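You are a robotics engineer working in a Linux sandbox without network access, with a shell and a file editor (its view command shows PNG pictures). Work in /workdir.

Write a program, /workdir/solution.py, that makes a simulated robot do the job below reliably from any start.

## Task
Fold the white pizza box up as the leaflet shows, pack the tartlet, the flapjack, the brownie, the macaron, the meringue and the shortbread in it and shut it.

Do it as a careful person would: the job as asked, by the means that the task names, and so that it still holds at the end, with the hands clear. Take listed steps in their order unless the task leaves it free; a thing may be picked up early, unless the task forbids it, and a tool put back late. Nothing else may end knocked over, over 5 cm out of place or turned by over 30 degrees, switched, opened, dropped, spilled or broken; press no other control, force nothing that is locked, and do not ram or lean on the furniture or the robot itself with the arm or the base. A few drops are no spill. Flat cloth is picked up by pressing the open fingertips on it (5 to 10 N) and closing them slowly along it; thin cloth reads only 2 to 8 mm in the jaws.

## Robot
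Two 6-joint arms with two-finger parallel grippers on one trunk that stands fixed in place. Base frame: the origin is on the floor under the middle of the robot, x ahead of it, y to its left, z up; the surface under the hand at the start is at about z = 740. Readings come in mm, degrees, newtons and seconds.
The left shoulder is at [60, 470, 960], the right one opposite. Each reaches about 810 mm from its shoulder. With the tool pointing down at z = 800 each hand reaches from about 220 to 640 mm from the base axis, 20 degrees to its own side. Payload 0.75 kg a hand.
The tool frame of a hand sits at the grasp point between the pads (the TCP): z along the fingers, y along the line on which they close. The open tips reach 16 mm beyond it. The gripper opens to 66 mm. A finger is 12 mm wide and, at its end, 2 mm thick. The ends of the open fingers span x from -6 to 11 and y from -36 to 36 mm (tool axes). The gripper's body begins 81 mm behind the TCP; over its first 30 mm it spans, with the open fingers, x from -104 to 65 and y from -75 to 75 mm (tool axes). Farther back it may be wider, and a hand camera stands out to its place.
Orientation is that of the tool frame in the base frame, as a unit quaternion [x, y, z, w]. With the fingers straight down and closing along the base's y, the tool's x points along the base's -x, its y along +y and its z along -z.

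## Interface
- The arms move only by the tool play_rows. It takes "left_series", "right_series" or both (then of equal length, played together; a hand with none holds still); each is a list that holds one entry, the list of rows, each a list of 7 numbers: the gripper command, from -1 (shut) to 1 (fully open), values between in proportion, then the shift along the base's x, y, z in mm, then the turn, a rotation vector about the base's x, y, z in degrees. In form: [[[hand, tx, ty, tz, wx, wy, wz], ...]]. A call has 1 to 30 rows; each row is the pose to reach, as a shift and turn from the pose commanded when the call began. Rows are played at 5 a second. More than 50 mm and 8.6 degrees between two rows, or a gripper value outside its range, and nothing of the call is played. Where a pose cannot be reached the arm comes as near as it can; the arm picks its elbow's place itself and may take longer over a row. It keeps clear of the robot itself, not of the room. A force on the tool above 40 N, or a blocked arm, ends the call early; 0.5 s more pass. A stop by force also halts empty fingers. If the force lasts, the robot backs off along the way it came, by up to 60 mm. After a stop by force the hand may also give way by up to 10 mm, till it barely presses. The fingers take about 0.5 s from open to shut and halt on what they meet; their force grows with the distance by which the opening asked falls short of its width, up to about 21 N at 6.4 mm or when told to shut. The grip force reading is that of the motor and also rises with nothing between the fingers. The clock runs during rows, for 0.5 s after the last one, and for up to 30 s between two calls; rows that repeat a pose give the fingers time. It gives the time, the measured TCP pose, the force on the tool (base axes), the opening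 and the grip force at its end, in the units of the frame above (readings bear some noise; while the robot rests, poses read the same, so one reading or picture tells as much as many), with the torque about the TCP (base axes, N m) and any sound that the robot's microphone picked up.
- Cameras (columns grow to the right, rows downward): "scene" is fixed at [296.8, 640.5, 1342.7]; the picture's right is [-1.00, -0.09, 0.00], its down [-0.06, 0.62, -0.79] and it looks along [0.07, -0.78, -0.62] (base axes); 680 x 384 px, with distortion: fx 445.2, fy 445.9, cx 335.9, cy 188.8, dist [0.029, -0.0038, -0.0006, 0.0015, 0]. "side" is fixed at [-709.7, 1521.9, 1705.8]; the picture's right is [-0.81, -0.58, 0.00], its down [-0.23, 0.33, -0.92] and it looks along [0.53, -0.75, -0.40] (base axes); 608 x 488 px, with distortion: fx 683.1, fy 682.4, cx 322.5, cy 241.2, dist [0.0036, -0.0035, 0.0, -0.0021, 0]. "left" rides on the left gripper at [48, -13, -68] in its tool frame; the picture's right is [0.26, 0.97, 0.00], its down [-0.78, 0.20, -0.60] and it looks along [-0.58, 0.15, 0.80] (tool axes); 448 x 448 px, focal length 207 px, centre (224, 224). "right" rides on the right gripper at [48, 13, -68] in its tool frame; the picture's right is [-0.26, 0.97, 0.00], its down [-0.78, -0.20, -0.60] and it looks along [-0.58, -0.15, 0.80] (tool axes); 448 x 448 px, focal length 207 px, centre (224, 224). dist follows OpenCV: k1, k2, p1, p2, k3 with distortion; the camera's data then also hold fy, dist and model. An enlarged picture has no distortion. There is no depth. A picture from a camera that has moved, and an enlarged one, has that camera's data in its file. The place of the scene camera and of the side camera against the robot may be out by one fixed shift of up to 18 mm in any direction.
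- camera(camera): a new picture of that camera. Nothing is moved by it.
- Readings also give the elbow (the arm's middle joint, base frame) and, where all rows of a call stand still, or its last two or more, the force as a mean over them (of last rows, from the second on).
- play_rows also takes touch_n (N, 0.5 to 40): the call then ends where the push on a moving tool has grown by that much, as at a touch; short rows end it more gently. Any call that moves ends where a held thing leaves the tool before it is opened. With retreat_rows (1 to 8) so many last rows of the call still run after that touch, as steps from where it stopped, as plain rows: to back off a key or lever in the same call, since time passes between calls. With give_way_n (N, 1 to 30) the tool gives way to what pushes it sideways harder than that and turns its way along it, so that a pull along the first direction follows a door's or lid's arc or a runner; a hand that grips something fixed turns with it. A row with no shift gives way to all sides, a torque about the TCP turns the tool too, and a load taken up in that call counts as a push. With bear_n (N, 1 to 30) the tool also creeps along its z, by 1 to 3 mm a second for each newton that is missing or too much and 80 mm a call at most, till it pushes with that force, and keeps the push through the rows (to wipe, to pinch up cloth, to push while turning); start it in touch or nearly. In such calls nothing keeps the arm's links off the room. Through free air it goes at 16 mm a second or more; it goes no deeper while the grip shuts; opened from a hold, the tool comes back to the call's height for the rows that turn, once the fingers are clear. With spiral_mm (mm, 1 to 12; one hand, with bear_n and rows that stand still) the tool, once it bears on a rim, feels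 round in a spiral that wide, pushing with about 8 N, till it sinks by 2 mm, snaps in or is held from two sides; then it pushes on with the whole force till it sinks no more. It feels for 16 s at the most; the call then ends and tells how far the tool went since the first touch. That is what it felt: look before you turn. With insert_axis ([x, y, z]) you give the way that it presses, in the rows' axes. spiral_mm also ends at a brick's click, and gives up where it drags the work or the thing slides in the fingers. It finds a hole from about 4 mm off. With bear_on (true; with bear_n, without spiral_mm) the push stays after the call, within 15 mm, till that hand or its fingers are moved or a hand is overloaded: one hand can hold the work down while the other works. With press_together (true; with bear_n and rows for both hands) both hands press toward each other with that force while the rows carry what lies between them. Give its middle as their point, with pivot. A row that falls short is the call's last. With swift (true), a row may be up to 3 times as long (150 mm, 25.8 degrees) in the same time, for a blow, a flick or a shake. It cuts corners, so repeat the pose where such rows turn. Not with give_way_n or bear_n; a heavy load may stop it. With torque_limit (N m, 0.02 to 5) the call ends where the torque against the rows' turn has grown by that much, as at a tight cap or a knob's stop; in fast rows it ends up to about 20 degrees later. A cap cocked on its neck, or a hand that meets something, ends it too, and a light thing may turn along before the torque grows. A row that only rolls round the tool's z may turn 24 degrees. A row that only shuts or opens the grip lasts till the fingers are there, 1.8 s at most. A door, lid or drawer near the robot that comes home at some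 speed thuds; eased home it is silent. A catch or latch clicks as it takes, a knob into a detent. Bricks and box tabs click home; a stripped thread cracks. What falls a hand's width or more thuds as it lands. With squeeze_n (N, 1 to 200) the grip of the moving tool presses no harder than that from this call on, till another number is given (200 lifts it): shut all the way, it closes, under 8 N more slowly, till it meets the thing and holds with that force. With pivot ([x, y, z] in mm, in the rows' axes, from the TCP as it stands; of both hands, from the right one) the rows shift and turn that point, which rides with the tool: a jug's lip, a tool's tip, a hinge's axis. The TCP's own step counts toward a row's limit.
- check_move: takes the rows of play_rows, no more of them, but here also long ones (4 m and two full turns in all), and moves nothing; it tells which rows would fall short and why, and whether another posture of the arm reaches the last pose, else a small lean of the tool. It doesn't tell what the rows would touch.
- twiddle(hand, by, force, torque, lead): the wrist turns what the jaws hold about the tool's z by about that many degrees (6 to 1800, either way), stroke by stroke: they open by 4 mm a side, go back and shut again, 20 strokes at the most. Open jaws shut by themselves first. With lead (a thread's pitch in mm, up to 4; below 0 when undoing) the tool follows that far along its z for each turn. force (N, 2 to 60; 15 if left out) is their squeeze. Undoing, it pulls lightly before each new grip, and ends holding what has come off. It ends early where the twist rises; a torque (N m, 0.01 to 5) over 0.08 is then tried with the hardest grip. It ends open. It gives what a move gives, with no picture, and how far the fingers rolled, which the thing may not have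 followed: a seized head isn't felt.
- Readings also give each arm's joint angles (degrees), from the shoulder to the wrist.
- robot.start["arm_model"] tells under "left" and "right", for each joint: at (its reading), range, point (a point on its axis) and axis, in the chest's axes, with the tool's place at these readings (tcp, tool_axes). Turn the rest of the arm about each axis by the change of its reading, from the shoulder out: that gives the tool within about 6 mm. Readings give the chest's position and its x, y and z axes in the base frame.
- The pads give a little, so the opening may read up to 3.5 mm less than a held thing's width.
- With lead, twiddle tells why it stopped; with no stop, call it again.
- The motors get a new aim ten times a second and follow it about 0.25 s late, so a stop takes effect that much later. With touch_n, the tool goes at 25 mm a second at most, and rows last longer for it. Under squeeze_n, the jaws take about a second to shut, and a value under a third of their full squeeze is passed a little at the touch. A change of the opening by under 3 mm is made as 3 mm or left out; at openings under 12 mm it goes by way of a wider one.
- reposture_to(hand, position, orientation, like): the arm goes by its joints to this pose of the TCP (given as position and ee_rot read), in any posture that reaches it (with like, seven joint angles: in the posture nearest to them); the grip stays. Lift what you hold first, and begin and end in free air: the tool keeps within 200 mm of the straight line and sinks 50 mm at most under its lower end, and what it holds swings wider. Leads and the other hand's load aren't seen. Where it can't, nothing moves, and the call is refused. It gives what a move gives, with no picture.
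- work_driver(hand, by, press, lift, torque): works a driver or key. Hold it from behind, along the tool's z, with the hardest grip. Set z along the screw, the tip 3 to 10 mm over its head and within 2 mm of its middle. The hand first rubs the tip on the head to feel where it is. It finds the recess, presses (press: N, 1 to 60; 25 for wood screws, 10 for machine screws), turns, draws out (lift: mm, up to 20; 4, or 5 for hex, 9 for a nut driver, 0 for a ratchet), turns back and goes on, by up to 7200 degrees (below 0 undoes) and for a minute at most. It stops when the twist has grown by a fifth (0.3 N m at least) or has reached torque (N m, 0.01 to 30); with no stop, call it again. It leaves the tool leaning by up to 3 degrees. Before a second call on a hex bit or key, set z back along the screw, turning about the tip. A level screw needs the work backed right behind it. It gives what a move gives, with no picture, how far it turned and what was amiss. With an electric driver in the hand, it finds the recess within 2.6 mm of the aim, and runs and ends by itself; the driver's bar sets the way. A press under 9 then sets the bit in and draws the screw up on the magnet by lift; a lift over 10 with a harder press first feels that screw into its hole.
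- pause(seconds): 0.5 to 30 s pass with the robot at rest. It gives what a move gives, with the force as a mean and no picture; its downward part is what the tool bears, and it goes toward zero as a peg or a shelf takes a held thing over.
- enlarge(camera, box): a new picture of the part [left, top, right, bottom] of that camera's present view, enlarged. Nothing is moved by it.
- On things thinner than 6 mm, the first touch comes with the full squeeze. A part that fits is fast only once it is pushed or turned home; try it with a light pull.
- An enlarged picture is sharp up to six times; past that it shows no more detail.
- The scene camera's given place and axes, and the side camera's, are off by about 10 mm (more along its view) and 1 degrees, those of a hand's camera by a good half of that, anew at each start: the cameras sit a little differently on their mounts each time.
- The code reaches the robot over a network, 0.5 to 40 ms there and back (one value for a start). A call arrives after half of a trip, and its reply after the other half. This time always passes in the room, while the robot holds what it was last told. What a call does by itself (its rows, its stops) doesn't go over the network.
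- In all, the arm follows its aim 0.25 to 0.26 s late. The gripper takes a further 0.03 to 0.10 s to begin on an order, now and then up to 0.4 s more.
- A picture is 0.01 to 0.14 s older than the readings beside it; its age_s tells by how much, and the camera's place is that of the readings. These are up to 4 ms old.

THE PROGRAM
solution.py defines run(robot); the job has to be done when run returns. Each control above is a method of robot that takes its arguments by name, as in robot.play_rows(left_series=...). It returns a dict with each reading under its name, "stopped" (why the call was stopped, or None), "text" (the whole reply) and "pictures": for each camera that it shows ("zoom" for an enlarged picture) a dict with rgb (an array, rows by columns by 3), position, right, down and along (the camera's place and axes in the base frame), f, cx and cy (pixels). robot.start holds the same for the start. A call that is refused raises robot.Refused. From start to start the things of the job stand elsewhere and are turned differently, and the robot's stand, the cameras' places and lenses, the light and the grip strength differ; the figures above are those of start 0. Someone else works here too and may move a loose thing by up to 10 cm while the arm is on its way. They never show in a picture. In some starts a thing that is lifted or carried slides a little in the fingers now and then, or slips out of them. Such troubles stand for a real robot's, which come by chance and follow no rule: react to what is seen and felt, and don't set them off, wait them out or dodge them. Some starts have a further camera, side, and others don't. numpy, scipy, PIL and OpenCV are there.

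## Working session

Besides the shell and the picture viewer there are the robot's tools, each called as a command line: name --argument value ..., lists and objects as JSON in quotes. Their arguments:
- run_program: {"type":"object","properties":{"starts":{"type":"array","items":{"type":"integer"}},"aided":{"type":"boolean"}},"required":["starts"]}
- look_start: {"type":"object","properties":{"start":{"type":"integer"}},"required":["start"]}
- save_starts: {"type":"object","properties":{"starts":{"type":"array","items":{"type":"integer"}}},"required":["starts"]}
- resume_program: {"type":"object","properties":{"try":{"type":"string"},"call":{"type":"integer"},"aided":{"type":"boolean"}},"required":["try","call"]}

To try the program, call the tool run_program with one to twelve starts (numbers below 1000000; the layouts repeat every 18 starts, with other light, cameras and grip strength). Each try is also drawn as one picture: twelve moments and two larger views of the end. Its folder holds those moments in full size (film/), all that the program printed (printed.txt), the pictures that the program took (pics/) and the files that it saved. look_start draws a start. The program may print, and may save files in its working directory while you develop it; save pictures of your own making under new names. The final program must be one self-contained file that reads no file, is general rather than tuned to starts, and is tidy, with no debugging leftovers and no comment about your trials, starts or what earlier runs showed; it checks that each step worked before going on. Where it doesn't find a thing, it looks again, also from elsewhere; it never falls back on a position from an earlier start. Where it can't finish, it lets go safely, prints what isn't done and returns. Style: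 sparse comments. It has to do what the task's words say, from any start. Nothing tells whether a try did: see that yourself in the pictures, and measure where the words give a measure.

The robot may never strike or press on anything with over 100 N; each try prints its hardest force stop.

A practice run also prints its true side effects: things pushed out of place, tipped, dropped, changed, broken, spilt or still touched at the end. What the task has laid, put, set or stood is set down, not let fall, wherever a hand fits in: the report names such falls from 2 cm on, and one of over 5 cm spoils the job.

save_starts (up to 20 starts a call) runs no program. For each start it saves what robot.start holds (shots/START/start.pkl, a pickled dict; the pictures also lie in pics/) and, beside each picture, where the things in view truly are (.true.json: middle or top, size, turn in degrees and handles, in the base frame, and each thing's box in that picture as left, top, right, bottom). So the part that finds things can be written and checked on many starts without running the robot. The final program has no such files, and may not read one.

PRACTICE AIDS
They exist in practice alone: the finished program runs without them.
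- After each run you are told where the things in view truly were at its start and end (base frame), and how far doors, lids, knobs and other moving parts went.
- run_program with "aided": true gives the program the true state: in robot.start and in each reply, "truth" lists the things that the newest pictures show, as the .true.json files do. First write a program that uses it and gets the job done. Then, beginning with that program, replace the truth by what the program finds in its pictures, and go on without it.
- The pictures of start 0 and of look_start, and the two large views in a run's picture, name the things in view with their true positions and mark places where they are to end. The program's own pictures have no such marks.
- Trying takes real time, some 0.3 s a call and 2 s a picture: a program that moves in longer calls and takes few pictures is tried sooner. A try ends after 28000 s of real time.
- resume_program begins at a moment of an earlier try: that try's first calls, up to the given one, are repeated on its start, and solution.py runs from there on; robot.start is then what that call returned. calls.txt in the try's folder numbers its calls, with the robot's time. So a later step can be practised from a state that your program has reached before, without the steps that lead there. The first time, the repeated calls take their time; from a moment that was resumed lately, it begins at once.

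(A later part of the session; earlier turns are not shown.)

run_program --starts '[0,1,4,8,13,17]' --aided true

```text
start 0: the program ran to its end; ended at 2272 s after 1588 calls; force stops 1, the hardest at 45 N; side effects: none; picture: runs/088_start0/film.png
truly, at the start (base frame, mm): white pizza box middle [452.0, -228.0, 741.0], turned -175.0 degrees; tartlet middle [434.0, 248.0, 753.0], turned -114.0 degrees; white pizza box inside top [452.0, -230.0, 743.0], turned -175.0 degrees; flapjack middle [395.0, 176.0, 753.0], turned -30.0 degrees; brownie middle [510.0, 208.0, 754.0], turned -123.0 degrees; macaron middle [471.0, 135.0, 754.0], turned -111.0 degrees; meringue middle [586.0, 167.0, 754.0], turned -25.0 degrees; shortbread middle [547.0, 95.0, 752.0], turned -32.0 degrees; white pizza box right front ear middle [315.0, -108.0, 741.0], turned to -0.0 degrees (shut 90.0, open 0.0); white pizza box right side middle [327.0, -240.0, 741.0], turned to 0.0 degrees (shut 90.0, open 0.0); white pizza box front wall middle [440.0, -98.0, 741.0], turned to -0.0 degrees (shut 90.0, open 0.0); small baking tray middle [490.0, 171.0, 744.0], turned -118.0 degrees; white pizza box wall top middle [437.0, -70.0, 741.0], turned to 0.0 degrees (shut 90.0, open 0.0); white pizza box inner wall middle [435.0, -44.0, 741.0], turned to 0.0 degrees (shut 90.0, open 0.0); white pizza box right back ear middle [339.0, -369.0, 741.0], turned to 0.0 degrees (shut 90.0, open 0.0); white pizza box left front ear middle [564.0, -84.0, 741.0], turned to -0.0 degrees (shut 90.0, open 0.0)
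truly, at the end (base frame, mm): white pizza box middle [336.0, -38.0, 741.0], turned -178.0 degrees; tartlet middle [380.0, -54.0, 752.0], turned -157.0 degrees; white pizza box inside top [336.0, -39.0, 743.0], turned -178.0 degrees; flapjack middle [316.0, -89.0, 752.0], turned -88.0 degrees; brownie middle [289.0, 19.0, 753.0], turned 174.0 degrees; macaron middle [374.0, 17.0, 753.0], turned -154.0 degrees; meringue middle [287.0, -33.0, 753.0], turned -94.0 degrees; shortbread middle [340.0, -19.0, 751.0], turned -88.0 degrees; white pizza box lid flap middle [341.0, -209.0, 980.0], turned to 80.6 degrees (shut 90.0, open 0.0); white pizza box lid middle [341.0, -203.0, 873.0], turned to 32.5 degrees (shut 90.0, open 0.0); white pizza box right lid wing middle [245.0, -189.0, 881.0], turned to 94.5 degrees (shut 90.0, open 0.0); white pizza box wall top middle [332.0, 66.0, 790.0], turned to 77.5 degrees (shut 90.0, open 0.0); white pizza box left lid wing middle [435.0, -183.0, 881.0], turned to 98.0 degrees (shut 90.0, open 0.0); white pizza box front wall middle [332.0, 69.0, 766.0], turned to 89.6 degrees (shut 90.0, open 0.0); white pizza box inner wall middle [332.0, 62.0, 767.0], turned to 101.4 degrees (shut 90.0, open 0.0); white pizza box right front ear middle [259.0, 63.0, 766.0], turned to 89.6 degrees (shut 90.0, open 0.0)
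truly, parts that move: white pizza box right front ear turns from 90 (shut) to 0 (open) degrees: -0 at the start, -57.4 to 119.8 on the way, 89.6 at the end; white pizza box right side turns from 90 (shut) to 0 (open) degrees: 0 at the start, 0 to 154.6 on the way, 88.7 at the end; white pizza box front wall turns from 90 (shut) to 0 (open) degrees: -0 at the start, -0 to 95.2 on the way, 89.6 at the end; white pizza box wall top turns from 90 (shut) to 0 (open) degrees: 0 at the start, -0.1 to 80.2 on the way, 77.5 at the end; white pizza box inner wall turns from 90 (shut) to 0 (open) degrees: 0 at the start, -0.9 to 118 on the way, 101.4 at the end; white pizza box right back ear turns from 90 (shut) to 0 (open) degrees: 0 at the start, -57.3 to 143.4 on the way, 88.5 at the end; white pizza box left front ear turns from 90 (shut) to 0 (open) degrees: -0 at the start, -33.1 to 115.8 on the way, 89.6 at the end; white pizza box back wall turns from 90 (shut) to 0 (open) degrees: -0 at the start, -0.3 to 90.5 on the way, 77.2 at the end
#1588 end {'nfea': 89.6, 'nwa': 88.7, 'front': 89.6, 'rim': 77.5, 'inner': 101.4, 'nbea': 88.5, 'ffea': 89.6, 'back': 77.2, 'lid': 32.5, 'fbea': 88.5, 'nwi': 94.5, 'fwa': 88.7, 'fwi': 98.0, 'flap': 80.6}

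start 1: the program ran to its end; ended at 878 s after 647 calls; force stops 2, the hardest at 42 N; side effects: none; picture: runs/088_start1/film.png
truly, at the start (base frame, mm): white pizza box middle [383.0, -206.0, 741.0], turned 178.0 degrees; tartlet middle [324.0, 184.0, 753.0], turned -59.0 degrees; white pizza box inside top [383.0, -207.0, 743.0], turned 178.0 degrees; flapjack middle [361.0, 111.0, 753.0], turned 25.0 degrees; brownie middle [400.0, 223.0, 754.0], turned -68.0 degrees; macaron middle [438.0, 150.0, 754.0], turned -56.0 degrees; meringue middle [476.0, 263.0, 754.0], turned 30.0 degrees; shortbread middle [514.0, 190.0, 752.0], turned 23.0 degrees; white pizza box front wall middle [388.0, -75.0, 741.0], turned to -0.0 degrees (shut 90.0, open 0.0); white pizza box wall top middle [389.0, -48.0, 741.0], turned to 0.0 degrees (shut 90.0, open 0.0); white pizza box right front ear middle [263.0, -69.0, 741.0], turned to -0.0 degrees (shut 90.0, open 0.0); white pizza box inner wall middle [390.0, -21.0, 741.0], turned to 0.0 degrees (shut 90.0, open 0.0); white pizza box right side middle [258.0, -201.0, 741.0], turned to 0.0 degrees (shut 90.0, open 0.0); small baking tray middle [419.0, 187.0, 744.0], turned -63.0 degrees; white pizza box left front ear middle [513.0, -78.0, 741.0], turned to -0.0 degrees (shut 90.0, open 0.0); white pizza box left side middle [509.0, -210.0, 741.0], turned to 0.0 degrees (shut 90.0, open 0.0)
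truly, at the end (base frame, mm): white pizza box middle [376.0, -154.0, 742.0], turned 167.0 degrees; tartlet middle [324.0, 184.0, 753.0], turned -59.0 degrees; white pizza box inside top [376.0, -156.0, 743.0], turned 167.0 degrees; flapjack middle [361.0, 111.0, 753.0], turned 25.0 degrees; brownie middle [400.0, 223.0, 754.0], turned -68.0 degrees; macaron middle [438.0, 150.0, 754.0], turned -56.0 degrees; meringue middle [476.0, 263.0, 754.0], turned 30.0 degrees; shortbread middle [514.0, 190.0, 752.0], turned 23.0 degrees; white pizza box inner wall middle [401.0, -43.0, 796.0], turned to 72.3 degrees (shut 90.0, open 0.0); white pizza box wall top middle [406.0, -22.0, 784.0], turned to 30.5 degrees (shut 90.0, open 0.0); white pizza box front wall middle [403.0, -36.0, 761.0], turned to 53.5 degrees (shut 90.0, open 0.0); white pizza box right front ear middle [328.0, -35.0, 767.0], turned to 85.5 degrees (shut 90.0, open 0.0); white pizza box left front ear middle [472.0, -67.0, 768.0], turned to 84.3 degrees (shut 90.0, open 0.0); small baking tray middle [419.0, 187.0, 744.0], turned -63.0 degrees; white pizza box right side middle [276.0, -132.0, 766.0], turned to 87.3 degrees (shut 90.0, open 0.0); white pizza box left side middle [477.0, -177.0, 766.0], turned to 85.7 degrees (shut 90.0, open 0.0)
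truly, parts that move: white pizza box front wall turns from 90 (shut) to 0 (open) degrees: -0 at the start, -0 to 96 on the way, 53.5 at the end; white pizza box wall top turns from 90 (shut) to 0 (open) degrees: 0 at the start, -0.2 to 55.5 on the way, 30.5 at the end; white pizza box right front ear turns from 90 (shut) to 0 (open) degrees: -0 at the start, -29.6 to 121 on the way, 85.5 at the end; white pizza box inner wall turns from 90 (shut) to 0 (open) degrees: 0 at the start, 0 to 121.7 on the way, 72.3 at the end; white pizza box right side turns from 90 (shut) to 0 (open) degrees: 0 at the start, 0 to 148.8 on the way, 87.3 at the end; white pizza box left front ear turns from 90 (shut) to 0 (open) degrees: -0 at the start, -21.1 to 115.7 on the way, 84.3 at the end; white pizza box left side turns from 90 (shut) to 0 (open) degrees: 0 at the start, 0 to 145.6 on the way, 85.7 at the end; white pizza box back wall turns from 90 (shut) to 0 (open) degrees: -0 at the start, -0.4 to 0.4 on the way, -0 at the end
647 fold and latch the front wall [2:]))
    ~~~~~~~~~~~~~~~~~^^^^^^^^^^^^^^^^^^^^^^^^^^^^^^^^^^^^^^^^^^^^^^^^^
  File "solution.py", line 1632, in fold
    raise Failed('the front wall would not latch')
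<run_path>.Failed: the front wall would not latch

start 4: the program ran to its end; ended at 1046 s after 784 calls; force stops 2, the hardest at 40 N; side effects: none; picture: runs/088_start4/film.png
truly, at the start (base frame, mm): white pizza box middle [428.0, -202.0, 741.0], turned -169.0 degrees; tartlet middle [379.0, 247.0, 753.0], turned -175.0 degrees; white pizza box inside top [429.0, -204.0, 743.0], turned -169.0 degrees; flapjack middle [297.0, 246.0, 753.0], turned -91.0 degrees; brownie middle [379.0, 161.0, 754.0], turned 176.0 degrees; macaron middle [297.0, 160.0, 754.0], turned -172.0 degrees; meringue middle [380.0, 75.0, 754.0], turned -86.0 degrees; shortbread middle [298.0, 74.0, 752.0], turned -93.0 degrees; small baking tray middle [338.0, 160.0, 744.0], turned -179.0 degrees; white pizza box right front ear middle [281.0, -95.0, 741.0], turned to -0.0 degrees (shut 90.0, open 0.0); white pizza box wall top middle [399.0, -47.0, 741.0], turned to 0.0 degrees (shut 90.0, open 0.0); white pizza box inner wall middle [394.0, -20.0, 741.0], turned to 0.0 degrees (shut 90.0, open 0.0); white pizza box front wall middle [404.0, -74.0, 741.0], turned to -0.0 degrees (shut 90.0, open 0.0); white pizza box right side middle [305.0, -225.0, 741.0], turned to 0.0 degrees (shut 90.0, open 0.0); white pizza box left front ear middle [527.0, -49.0, 741.0], turned to -0.0 degrees (shut 90.0, open 0.0); white pizza box left side middle [552.0, -179.0, 741.0], turned to 0.0 degrees (shut 90.0, open 0.0)
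truly, at the end (base frame, mm): white pizza box middle [358.0, -144.0, 741.0], turned 176.0 degrees; tartlet middle [379.0, 247.0, 753.0], turned -175.0 degrees; white pizza box inside top [358.0, -146.0, 743.0], turned 176.0 degrees; flapjack middle [297.0, 246.0, 753.0], turned -91.0 degrees; brownie middle [379.0, 161.0, 754.0], turned 176.0 degrees; macaron middle [297.0, 160.0, 754.0], turned -172.0 degrees; meringue middle [380.0, 75.0, 754.0], turned -86.0 degrees; shortbread middle [298.0, 74.0, 752.0], turned -93.0 degrees; white pizza box inner wall middle [366.0, -29.0, 795.0], turned to 69.9 degrees (shut 90.0, open 0.0); white pizza box wall top middle [368.0, -7.0, 782.0], turned to 34.3 degrees (shut 90.0, open 0.0); white pizza box right front ear middle [292.0, -33.0, 767.0], turned to 84.3 degrees (shut 90.0, open 0.0); white pizza box front wall middle [366.0, -23.0, 760.0], turned to 50.7 degrees (shut 90.0, open 0.0); white pizza box left front ear middle [444.0, -41.0, 771.0], turned to 77.7 degrees (shut 90.0, open 0.0); white pizza box right side middle [255.0, -137.0, 766.0], turned to 86.4 degrees (shut 90.0, open 0.0); white pizza box left side middle [464.0, -152.0, 765.0], turned to 78.0 degrees (shut 90.0, open 0.0); small baking tray middle [338.0, 160.0, 744.0], turned -179.0 degrees
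truly, parts that move: white pizza box right front ear turns from 90 (shut) to 0 (open) degrees: -0 at the start, -28.2 to 119 on the way, 84.3 at the end; white pizza box wall top turns from 90 (shut) to 0 (open) degrees: 0 at the start, -0.1 to 61.8 on the way, 34.3 at the end; white pizza box inner wall turns from 90 (shut) to 0 (open) degrees: 0 at the start, 0 to 121.8 on the way, 69.9 at the end; white pizza box front wall turns from 90 (shut) to 0 (open) degrees: -0 at the start, -0 to 91.8 on the way, 50.7 at the end; white pizza box right side turns from 90 (shut) to 0 (open) degrees: 0 at the start, 0 to 148.5 on the way, 86.4 at the end; white pizza box left front ear turns from 90 (shut) to 0 (open) degrees: -0 at the start, -0.9 to 115.1 on the way, 77.7 at the end; white pizza box left side turns from 90 (shut) to 0 (open) degrees: 0 at the start, 0 to 134.6 on the way, 78 at the end; white pizza box back wall turns from 90 (shut) to 0 (open) degrees: -0 at the start, -0.2 to 2.3 on the way, 0.3 at the end
784 fold and latch the front wall [2:]))
    ~~~~~~~~~~~~~~~~~^^^^^^^^^^^^^^^^^^^^^^^^^^^^^^^^^^^^^^^^^^^^^^^^^
  File "solution.py", line 1632, in fold
    raise Failed('the front wall would not latch')
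<run_path>.Failed: the front wall would not latch

start 8: the program ran to its end; ended at 987 s after 702 calls; force stops 1, the hardest at 40 N; side effects: none; picture: runs/088_start8/film.png
truly, at the start (base frame, mm): white pizza box middle [348.0, -148.0, 741.0], turned 179.0 degrees; tartlet middle [622.0, 291.0, 753.0], turned 163.0 degrees; white pizza box inside top [348.0, -150.0, 743.0], turned 179.0 degrees; flapjack middle [546.0, 321.0, 753.0], turned -113.0 degrees; brownie middle [591.0, 211.0, 754.0], turned 154.0 degrees; macaron middle [514.0, 241.0, 754.0], turned 166.0 degrees; meringue middle [559.0, 131.0, 754.0], turned -108.0 degrees; shortbread middle [483.0, 161.0, 752.0], turned -115.0 degrees; white pizza box right front ear middle [225.0, -14.0, 741.0], turned to -0.0 degrees (shut 90.0, open 0.0); white pizza box front wall middle [350.0, -17.0, 741.0], turned to -0.0 degrees (shut 90.0, open 0.0); white pizza box wall top middle [351.0, 10.0, 741.0], turned to 0.0 degrees (shut 90.0, open 0.0); white pizza box inner wall middle [351.0, 37.0, 741.0], turned to 0.0 degrees (shut 90.0, open 0.0); white pizza box right side middle [223.0, -146.0, 741.0], turned to 0.0 degrees (shut 90.0, open 0.0); white pizza box left front ear middle [476.0, -17.0, 741.0], turned to -0.0 degrees (shut 90.0, open 0.0); white pizza box left side middle [474.0, -150.0, 741.0], turned to 0.0 degrees (shut 90.0, open 0.0); white pizza box right back ear middle [221.0, -276.0, 741.0], turned to 0.0 degrees (shut 90.0, open 0.0)
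truly, at the end (base frame, mm): white pizza box middle [366.0, -137.0, 741.0], turned 165.0 degrees; tartlet middle [622.0, 291.0, 753.0], turned 163.0 degrees; white pizza box inside top [366.0, -138.0, 743.0], turned 165.0 degrees; flapjack middle [546.0, 321.0, 753.0], turned -113.0 degrees; brownie middle [591.0, 211.0, 754.0], turned 154.0 degrees; macaron middle [514.0, 241.0, 754.0], turned 166.0 degrees; meringue middle [559.0, 131.0, 754.0], turned -108.0 degrees; shortbread middle [483.0, 161.0, 752.0], turned -115.0 degrees; white pizza box inner wall middle [395.0, -26.0, 795.0], turned to 68.8 degrees (shut 90.0, open 0.0); white pizza box wall top middle [400.0, -5.0, 783.0], turned to 37.5 degrees (shut 90.0, open 0.0); white pizza box front wall middle [397.0, -19.0, 761.0], turned to 52.5 degrees (shut 90.0, open 0.0); white pizza box right front ear middle [321.0, -15.0, 768.0], turned to 84.0 degrees (shut 90.0, open 0.0); white pizza box left front ear middle [465.0, -53.0, 767.0], turned to 84.5 degrees (shut 90.0, open 0.0); white pizza box right side middle [266.0, -110.0, 766.0], turned to 85.6 degrees (shut 90.0, open 0.0); white pizza box left side middle [466.0, -163.0, 766.0], turned to 86.1 degrees (shut 90.0, open 0.0); small baking tray middle [552.0, 226.0, 744.0], turned 159.0 degrees
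truly, parts that move: white pizza box right front ear turns from 90 (shut) to 0 (open) degrees: -0 at the start, -26.1 to 119.5 on the way, 84 at the end; white pizza box front wall turns from 90 (shut) to 0 (open) degrees: -0 at the start, -0 to 95.7 on the way, 52.5 at the end; white pizza box wall top turns from 90 (shut) to 0 (open) degrees: 0 at the start, -0.5 to 71.8 on the way, 37.5 at the end; white pizza box inner wall turns from 90 (shut) to 0 (open) degrees: 0 at the start, -0.4 to 123.4 on the way, 68.8 at the end; white pizza box right side turns from 90 (shut) to 0 (open) degrees: 0 at the start, 0 to 145.6 on the way, 85.6 at the end; white pizza box left front ear turns from 90 (shut) to 0 (open) degrees: -0 at the start, -23.1 to 115.7 on the way, 84.5 at the end; white pizza box left side turns from 90 (shut) to 0 (open) degrees: 0 at the start, 0 to 146.3 on the way, 86.1 at the end; white pizza box right back ear turns from 90 (shut) to 0 (open) degrees: 0 at the start, -26 to 111.6 on the way, 63.3 at the end
702 fold and latch the front wall [2:]))
    ~~~~~~~~~~~~~~~~~^^^^^^^^^^^^^^^^^^^^^^^^^^^^^^^^^^^^^^^^^^^^^^^^^
  File "solution.py", line 1632, in fold
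    raise Failed('the front wall would not latch')
<run_path>.Failed: the front wall would not latch

start 13: the program ran to its end; ended at 959 s after 663 calls; force stops 0; side effects: none; picture: runs/088_start13/film.png
truly, at the start (base frame, mm): white pizza box middle [361.0, -262.0, 741.0], turned 168.0 degrees; tartlet middle [532.0, 112.0, 753.0], turned 102.0 degrees; white pizza box inside top [360.0, -264.0, 743.0], turned 168.0 degrees; flapjack middle [520.0, 193.0, 753.0], turned -174.0 degrees; brownie middle [447.0, 100.0, 754.0], turned 93.0 degrees; macaron middle [435.0, 181.0, 754.0], turned 105.0 degrees; meringue middle [362.0, 87.0, 754.0], turned -169.0 degrees; shortbread middle [350.0, 168.0, 752.0], turned -176.0 degrees; white pizza box front wall middle [388.0, -134.0, 741.0], turned to -0.0 degrees (shut 90.0, open 0.0); white pizza box wall top middle [394.0, -107.0, 741.0], turned to 0.0 degrees (shut 90.0, open 0.0); small baking tray middle [441.0, 140.0, 744.0], turned 98.0 degrees; white pizza box inner wall middle [399.0, -81.0, 741.0], turned to 0.0 degrees (shut 90.0, open 0.0); white pizza box right front ear middle [266.0, -106.0, 741.0], turned to -0.0 degrees (shut 90.0, open 0.0); white pizza box left front ear middle [511.0, -159.0, 741.0], turned to -0.0 degrees (shut 90.0, open 0.0); white pizza box right side middle [238.0, -236.0, 741.0], turned to 0.0 degrees (shut 90.0, open 0.0); white pizza box left side middle [484.0, -288.0, 741.0], turned to 0.0 degrees (shut 90.0, open 0.0)
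truly, at the end (base frame, mm): white pizza box middle [316.0, -259.0, 742.0], turned 171.0 degrees; tartlet middle [532.0, 112.0, 753.0], turned 102.0 degrees; white pizza box inside top [316.0, -261.0, 743.0], turned 171.0 degrees; flapjack middle [520.0, 193.0, 753.0], turned -174.0 degrees; brownie middle [447.0, 100.0, 754.0], turned 93.0 degrees; macaron middle [435.0, 181.0, 754.0], turned 105.0 degrees; meringue middle [362.0, 87.0, 754.0], turned -169.0 degrees; shortbread middle [350.0, 168.0, 752.0], turned -176.0 degrees; white pizza box inner wall middle [342.0, -87.0, 781.0], turned to 4.4 degrees (shut 90.0, open 0.0); white pizza box wall top middle [339.0, -108.0, 765.0], turned to 9.2 degrees (shut 90.0, open 0.0); white pizza box right front ear middle [249.0, -133.0, 774.0], turned to 67.1 degrees (shut 90.0, open 0.0); white pizza box front wall middle [335.0, -132.0, 752.0], turned to 25.8 degrees (shut 90.0, open 0.0); white pizza box left front ear middle [422.0, -153.0, 772.0], turned to 53.0 degrees (shut 90.0, open 0.0); small baking tray middle [441.0, 140.0, 744.0], turned 98.0 degrees; white pizza box right side middle [207.0, -243.0, 765.0], turned to 69.7 degrees (shut 90.0, open 0.0); white pizza box left side middle [425.0, -276.0, 764.0], turned to 68.2 degrees (shut 90.0, open 0.0)
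truly, parts that move: white pizza box front wall turns from 90 (shut) to 0 (open) degrees: -0 at the start, -0 to 74.1 on the way, 25.8 at the end; white pizza box wall top turns from 90 (shut) to 0 (open) degrees: 0 at the start, -0.1 to 29.2 on the way, 9.2 at the end; white pizza box inner wall turns from 90 (shut) to 0 (open) degrees: 0 at the start, 0 to 18 on the way, 4.4 at the end; white pizza box right front ear turns from 90 (shut) to 0 (open) degrees: -0 at the start, -27.9 to 119 on the way, 67.1 at the end; white pizza box left front ear turns from 90 (shut) to 0 (open) degrees: -0 at the start, -18.2 to 115.7 on the way, 53 at the end; white pizza box right side turns from 90 (shut) to 0 (open) degrees: 0 at the start, 0 to 148.3 on the way, 69.7 at the end; white pizza box left side turns from 90 (shut) to 0 (open) degrees: 0 at the start, 0 to 144.4 on the way, 68.2 at the end; white pizza box back wall turns from 90 (shut) to 0 (open) degrees: -0 at the start, -3.5 to 6.7 on the way, -0.2 at the end
663 fold and latch the front wall  File "solution.py", line 1198, in ready
    self.sight(hand)
    ~~~~~~~~~~^^^^^^
  File "solution.py", line 1186, in sight
    raise Failed('the box was lost from sight')
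<run_path>.Failed: the box was lost from sight

start 17: the program ran to its end; ended at 988 s after 750 calls; force stops 1, the hardest at 40 N; side effects: none; picture: runs/088_start17/film.png
truly, at the start (base frame, mm): white pizza box middle [414.0, -131.0, 741.0], turned 170.0 degrees; tartlet middle [579.0, 134.0, 753.0], turned 46.0 degrees; white pizza box inside top [414.0, -133.0, 743.0], turned 170.0 degrees; flapjack middle [639.0, 189.0, 753.0], turned 130.0 degrees; brownie middle [521.0, 198.0, 754.0], turned 37.0 degrees; macaron middle [582.0, 253.0, 754.0], turned 49.0 degrees; meringue middle [463.0, 262.0, 754.0], turned 135.0 degrees; shortbread middle [524.0, 317.0, 752.0], turned 128.0 degrees; small baking tray middle [551.0, 225.0, 744.0], turned 42.0 degrees; white pizza box right front ear middle [315.0, 21.0, 741.0], turned to -0.0 degrees (shut 90.0, open 0.0); white pizza box right side middle [290.0, -109.0, 741.0], turned to 0.0 degrees (shut 90.0, open 0.0); white pizza box front wall middle [438.0, -3.0, 741.0], turned to -0.0 degrees (shut 90.0, open 0.0); white pizza box wall top middle [443.0, 24.0, 741.0], turned to 0.0 degrees (shut 90.0, open 0.0); white pizza box inner wall middle [448.0, 51.0, 741.0], turned to 0.0 degrees (shut 90.0, open 0.0); white pizza box right back ear middle [267.0, -237.0, 741.0], turned to 0.0 degrees (shut 90.0, open 0.0); white pizza box left front ear middle [561.0, -24.0, 741.0], turned to -0.0 degrees (shut 90.0, open 0.0)
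truly, at the end (base frame, mm): white pizza box middle [349.0, -154.0, 741.0], turned 160.0 degrees; tartlet middle [579.0, 134.0, 753.0], turned 46.0 degrees; white pizza box inside top [348.0, -155.0, 743.0], turned 160.0 degrees; flapjack middle [639.0, 189.0, 753.0], turned 130.0 degrees; brownie middle [521.0, 198.0, 754.0], turned 37.0 degrees; macaron middle [582.0, 253.0, 754.0], turned 49.0 degrees; meringue middle [463.0, 262.0, 754.0], turned 135.0 degrees; shortbread middle [524.0, 317.0, 752.0], turned 128.0 degrees; white pizza box inner wall middle [388.0, -48.0, 792.0], turned to 64.5 degrees (shut 90.0, open 0.0); white pizza box right front ear middle [316.0, -28.0, 768.0], turned to 84.0 degrees (shut 90.0, open 0.0); white pizza box wall top middle [396.0, -26.0, 782.0], turned to 47.5 degrees (shut 90.0, open 0.0); white pizza box right side middle [252.0, -118.0, 766.0], turned to 85.9 degrees (shut 90.0, open 0.0); white pizza box front wall middle [391.0, -40.0, 760.0], turned to 51.0 degrees (shut 90.0, open 0.0); white pizza box left front ear middle [456.0, -79.0, 768.0], turned to 82.4 degrees (shut 90.0, open 0.0); white pizza box right back ear middle [235.0, -234.0, 767.0], turned to 65.7 degrees (shut 90.0, open 0.0); white pizza box left side middle [446.0, -190.0, 766.0], turned to 83.8 degrees (shut 90.0, open 0.0)
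truly, parts that move: white pizza box right front ear turns from 90 (shut) to 0 (open) degrees: -0 at the start, -27.9 to 123.9 on the way, 84 at the end; white pizza box right side turns from 90 (shut) to 0 (open) degrees: 0 at the start, 0 to 146.8 on the way, 85.9 at the end; white pizza box front wall turns from 90 (shut) to 0 (open) degrees: -0 at the start, -0 to 94.9 on the way, 51 at the end; white pizza box wall top turns from 90 (shut) to 0 (open) degrees: 0 at the start, -0.1 to 89 on the way, 47.5 at the end; white pizza box inner wall turns from 90 (shut) to 0 (open) degrees: 0 at the start, 0 to 110.2 on the way, 64.5 at the end; white pizza box right back ear turns from 90 (shut) to 0 (open) degrees: 0 at the start, -27.9 to 115.7 on the way, 65.7 at the end; white pizza box left front ear turns from 90 (shut) to 0 (open) degrees: -0 at the start, -18 to 115.2 on the way, 82.4 at the end; white pizza box left side turns from 90 (shut) to 0 (open) degrees: 0 at the start, 0 to 144.4 on the way, 83.8 at the end
750 fold and latch the front wall [2:]))
    ~~~~~~~~~~~~~~~~~^^^^^^^^^^^^^^^^^^^^^^^^^^^^^^^^^^^^^^^^^^^^^^^^^
  File "solution.py", line 1632, in fold
    raise Failed('the front wall would not latch')
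<run_path>.Failed: the front wall would not latch
```

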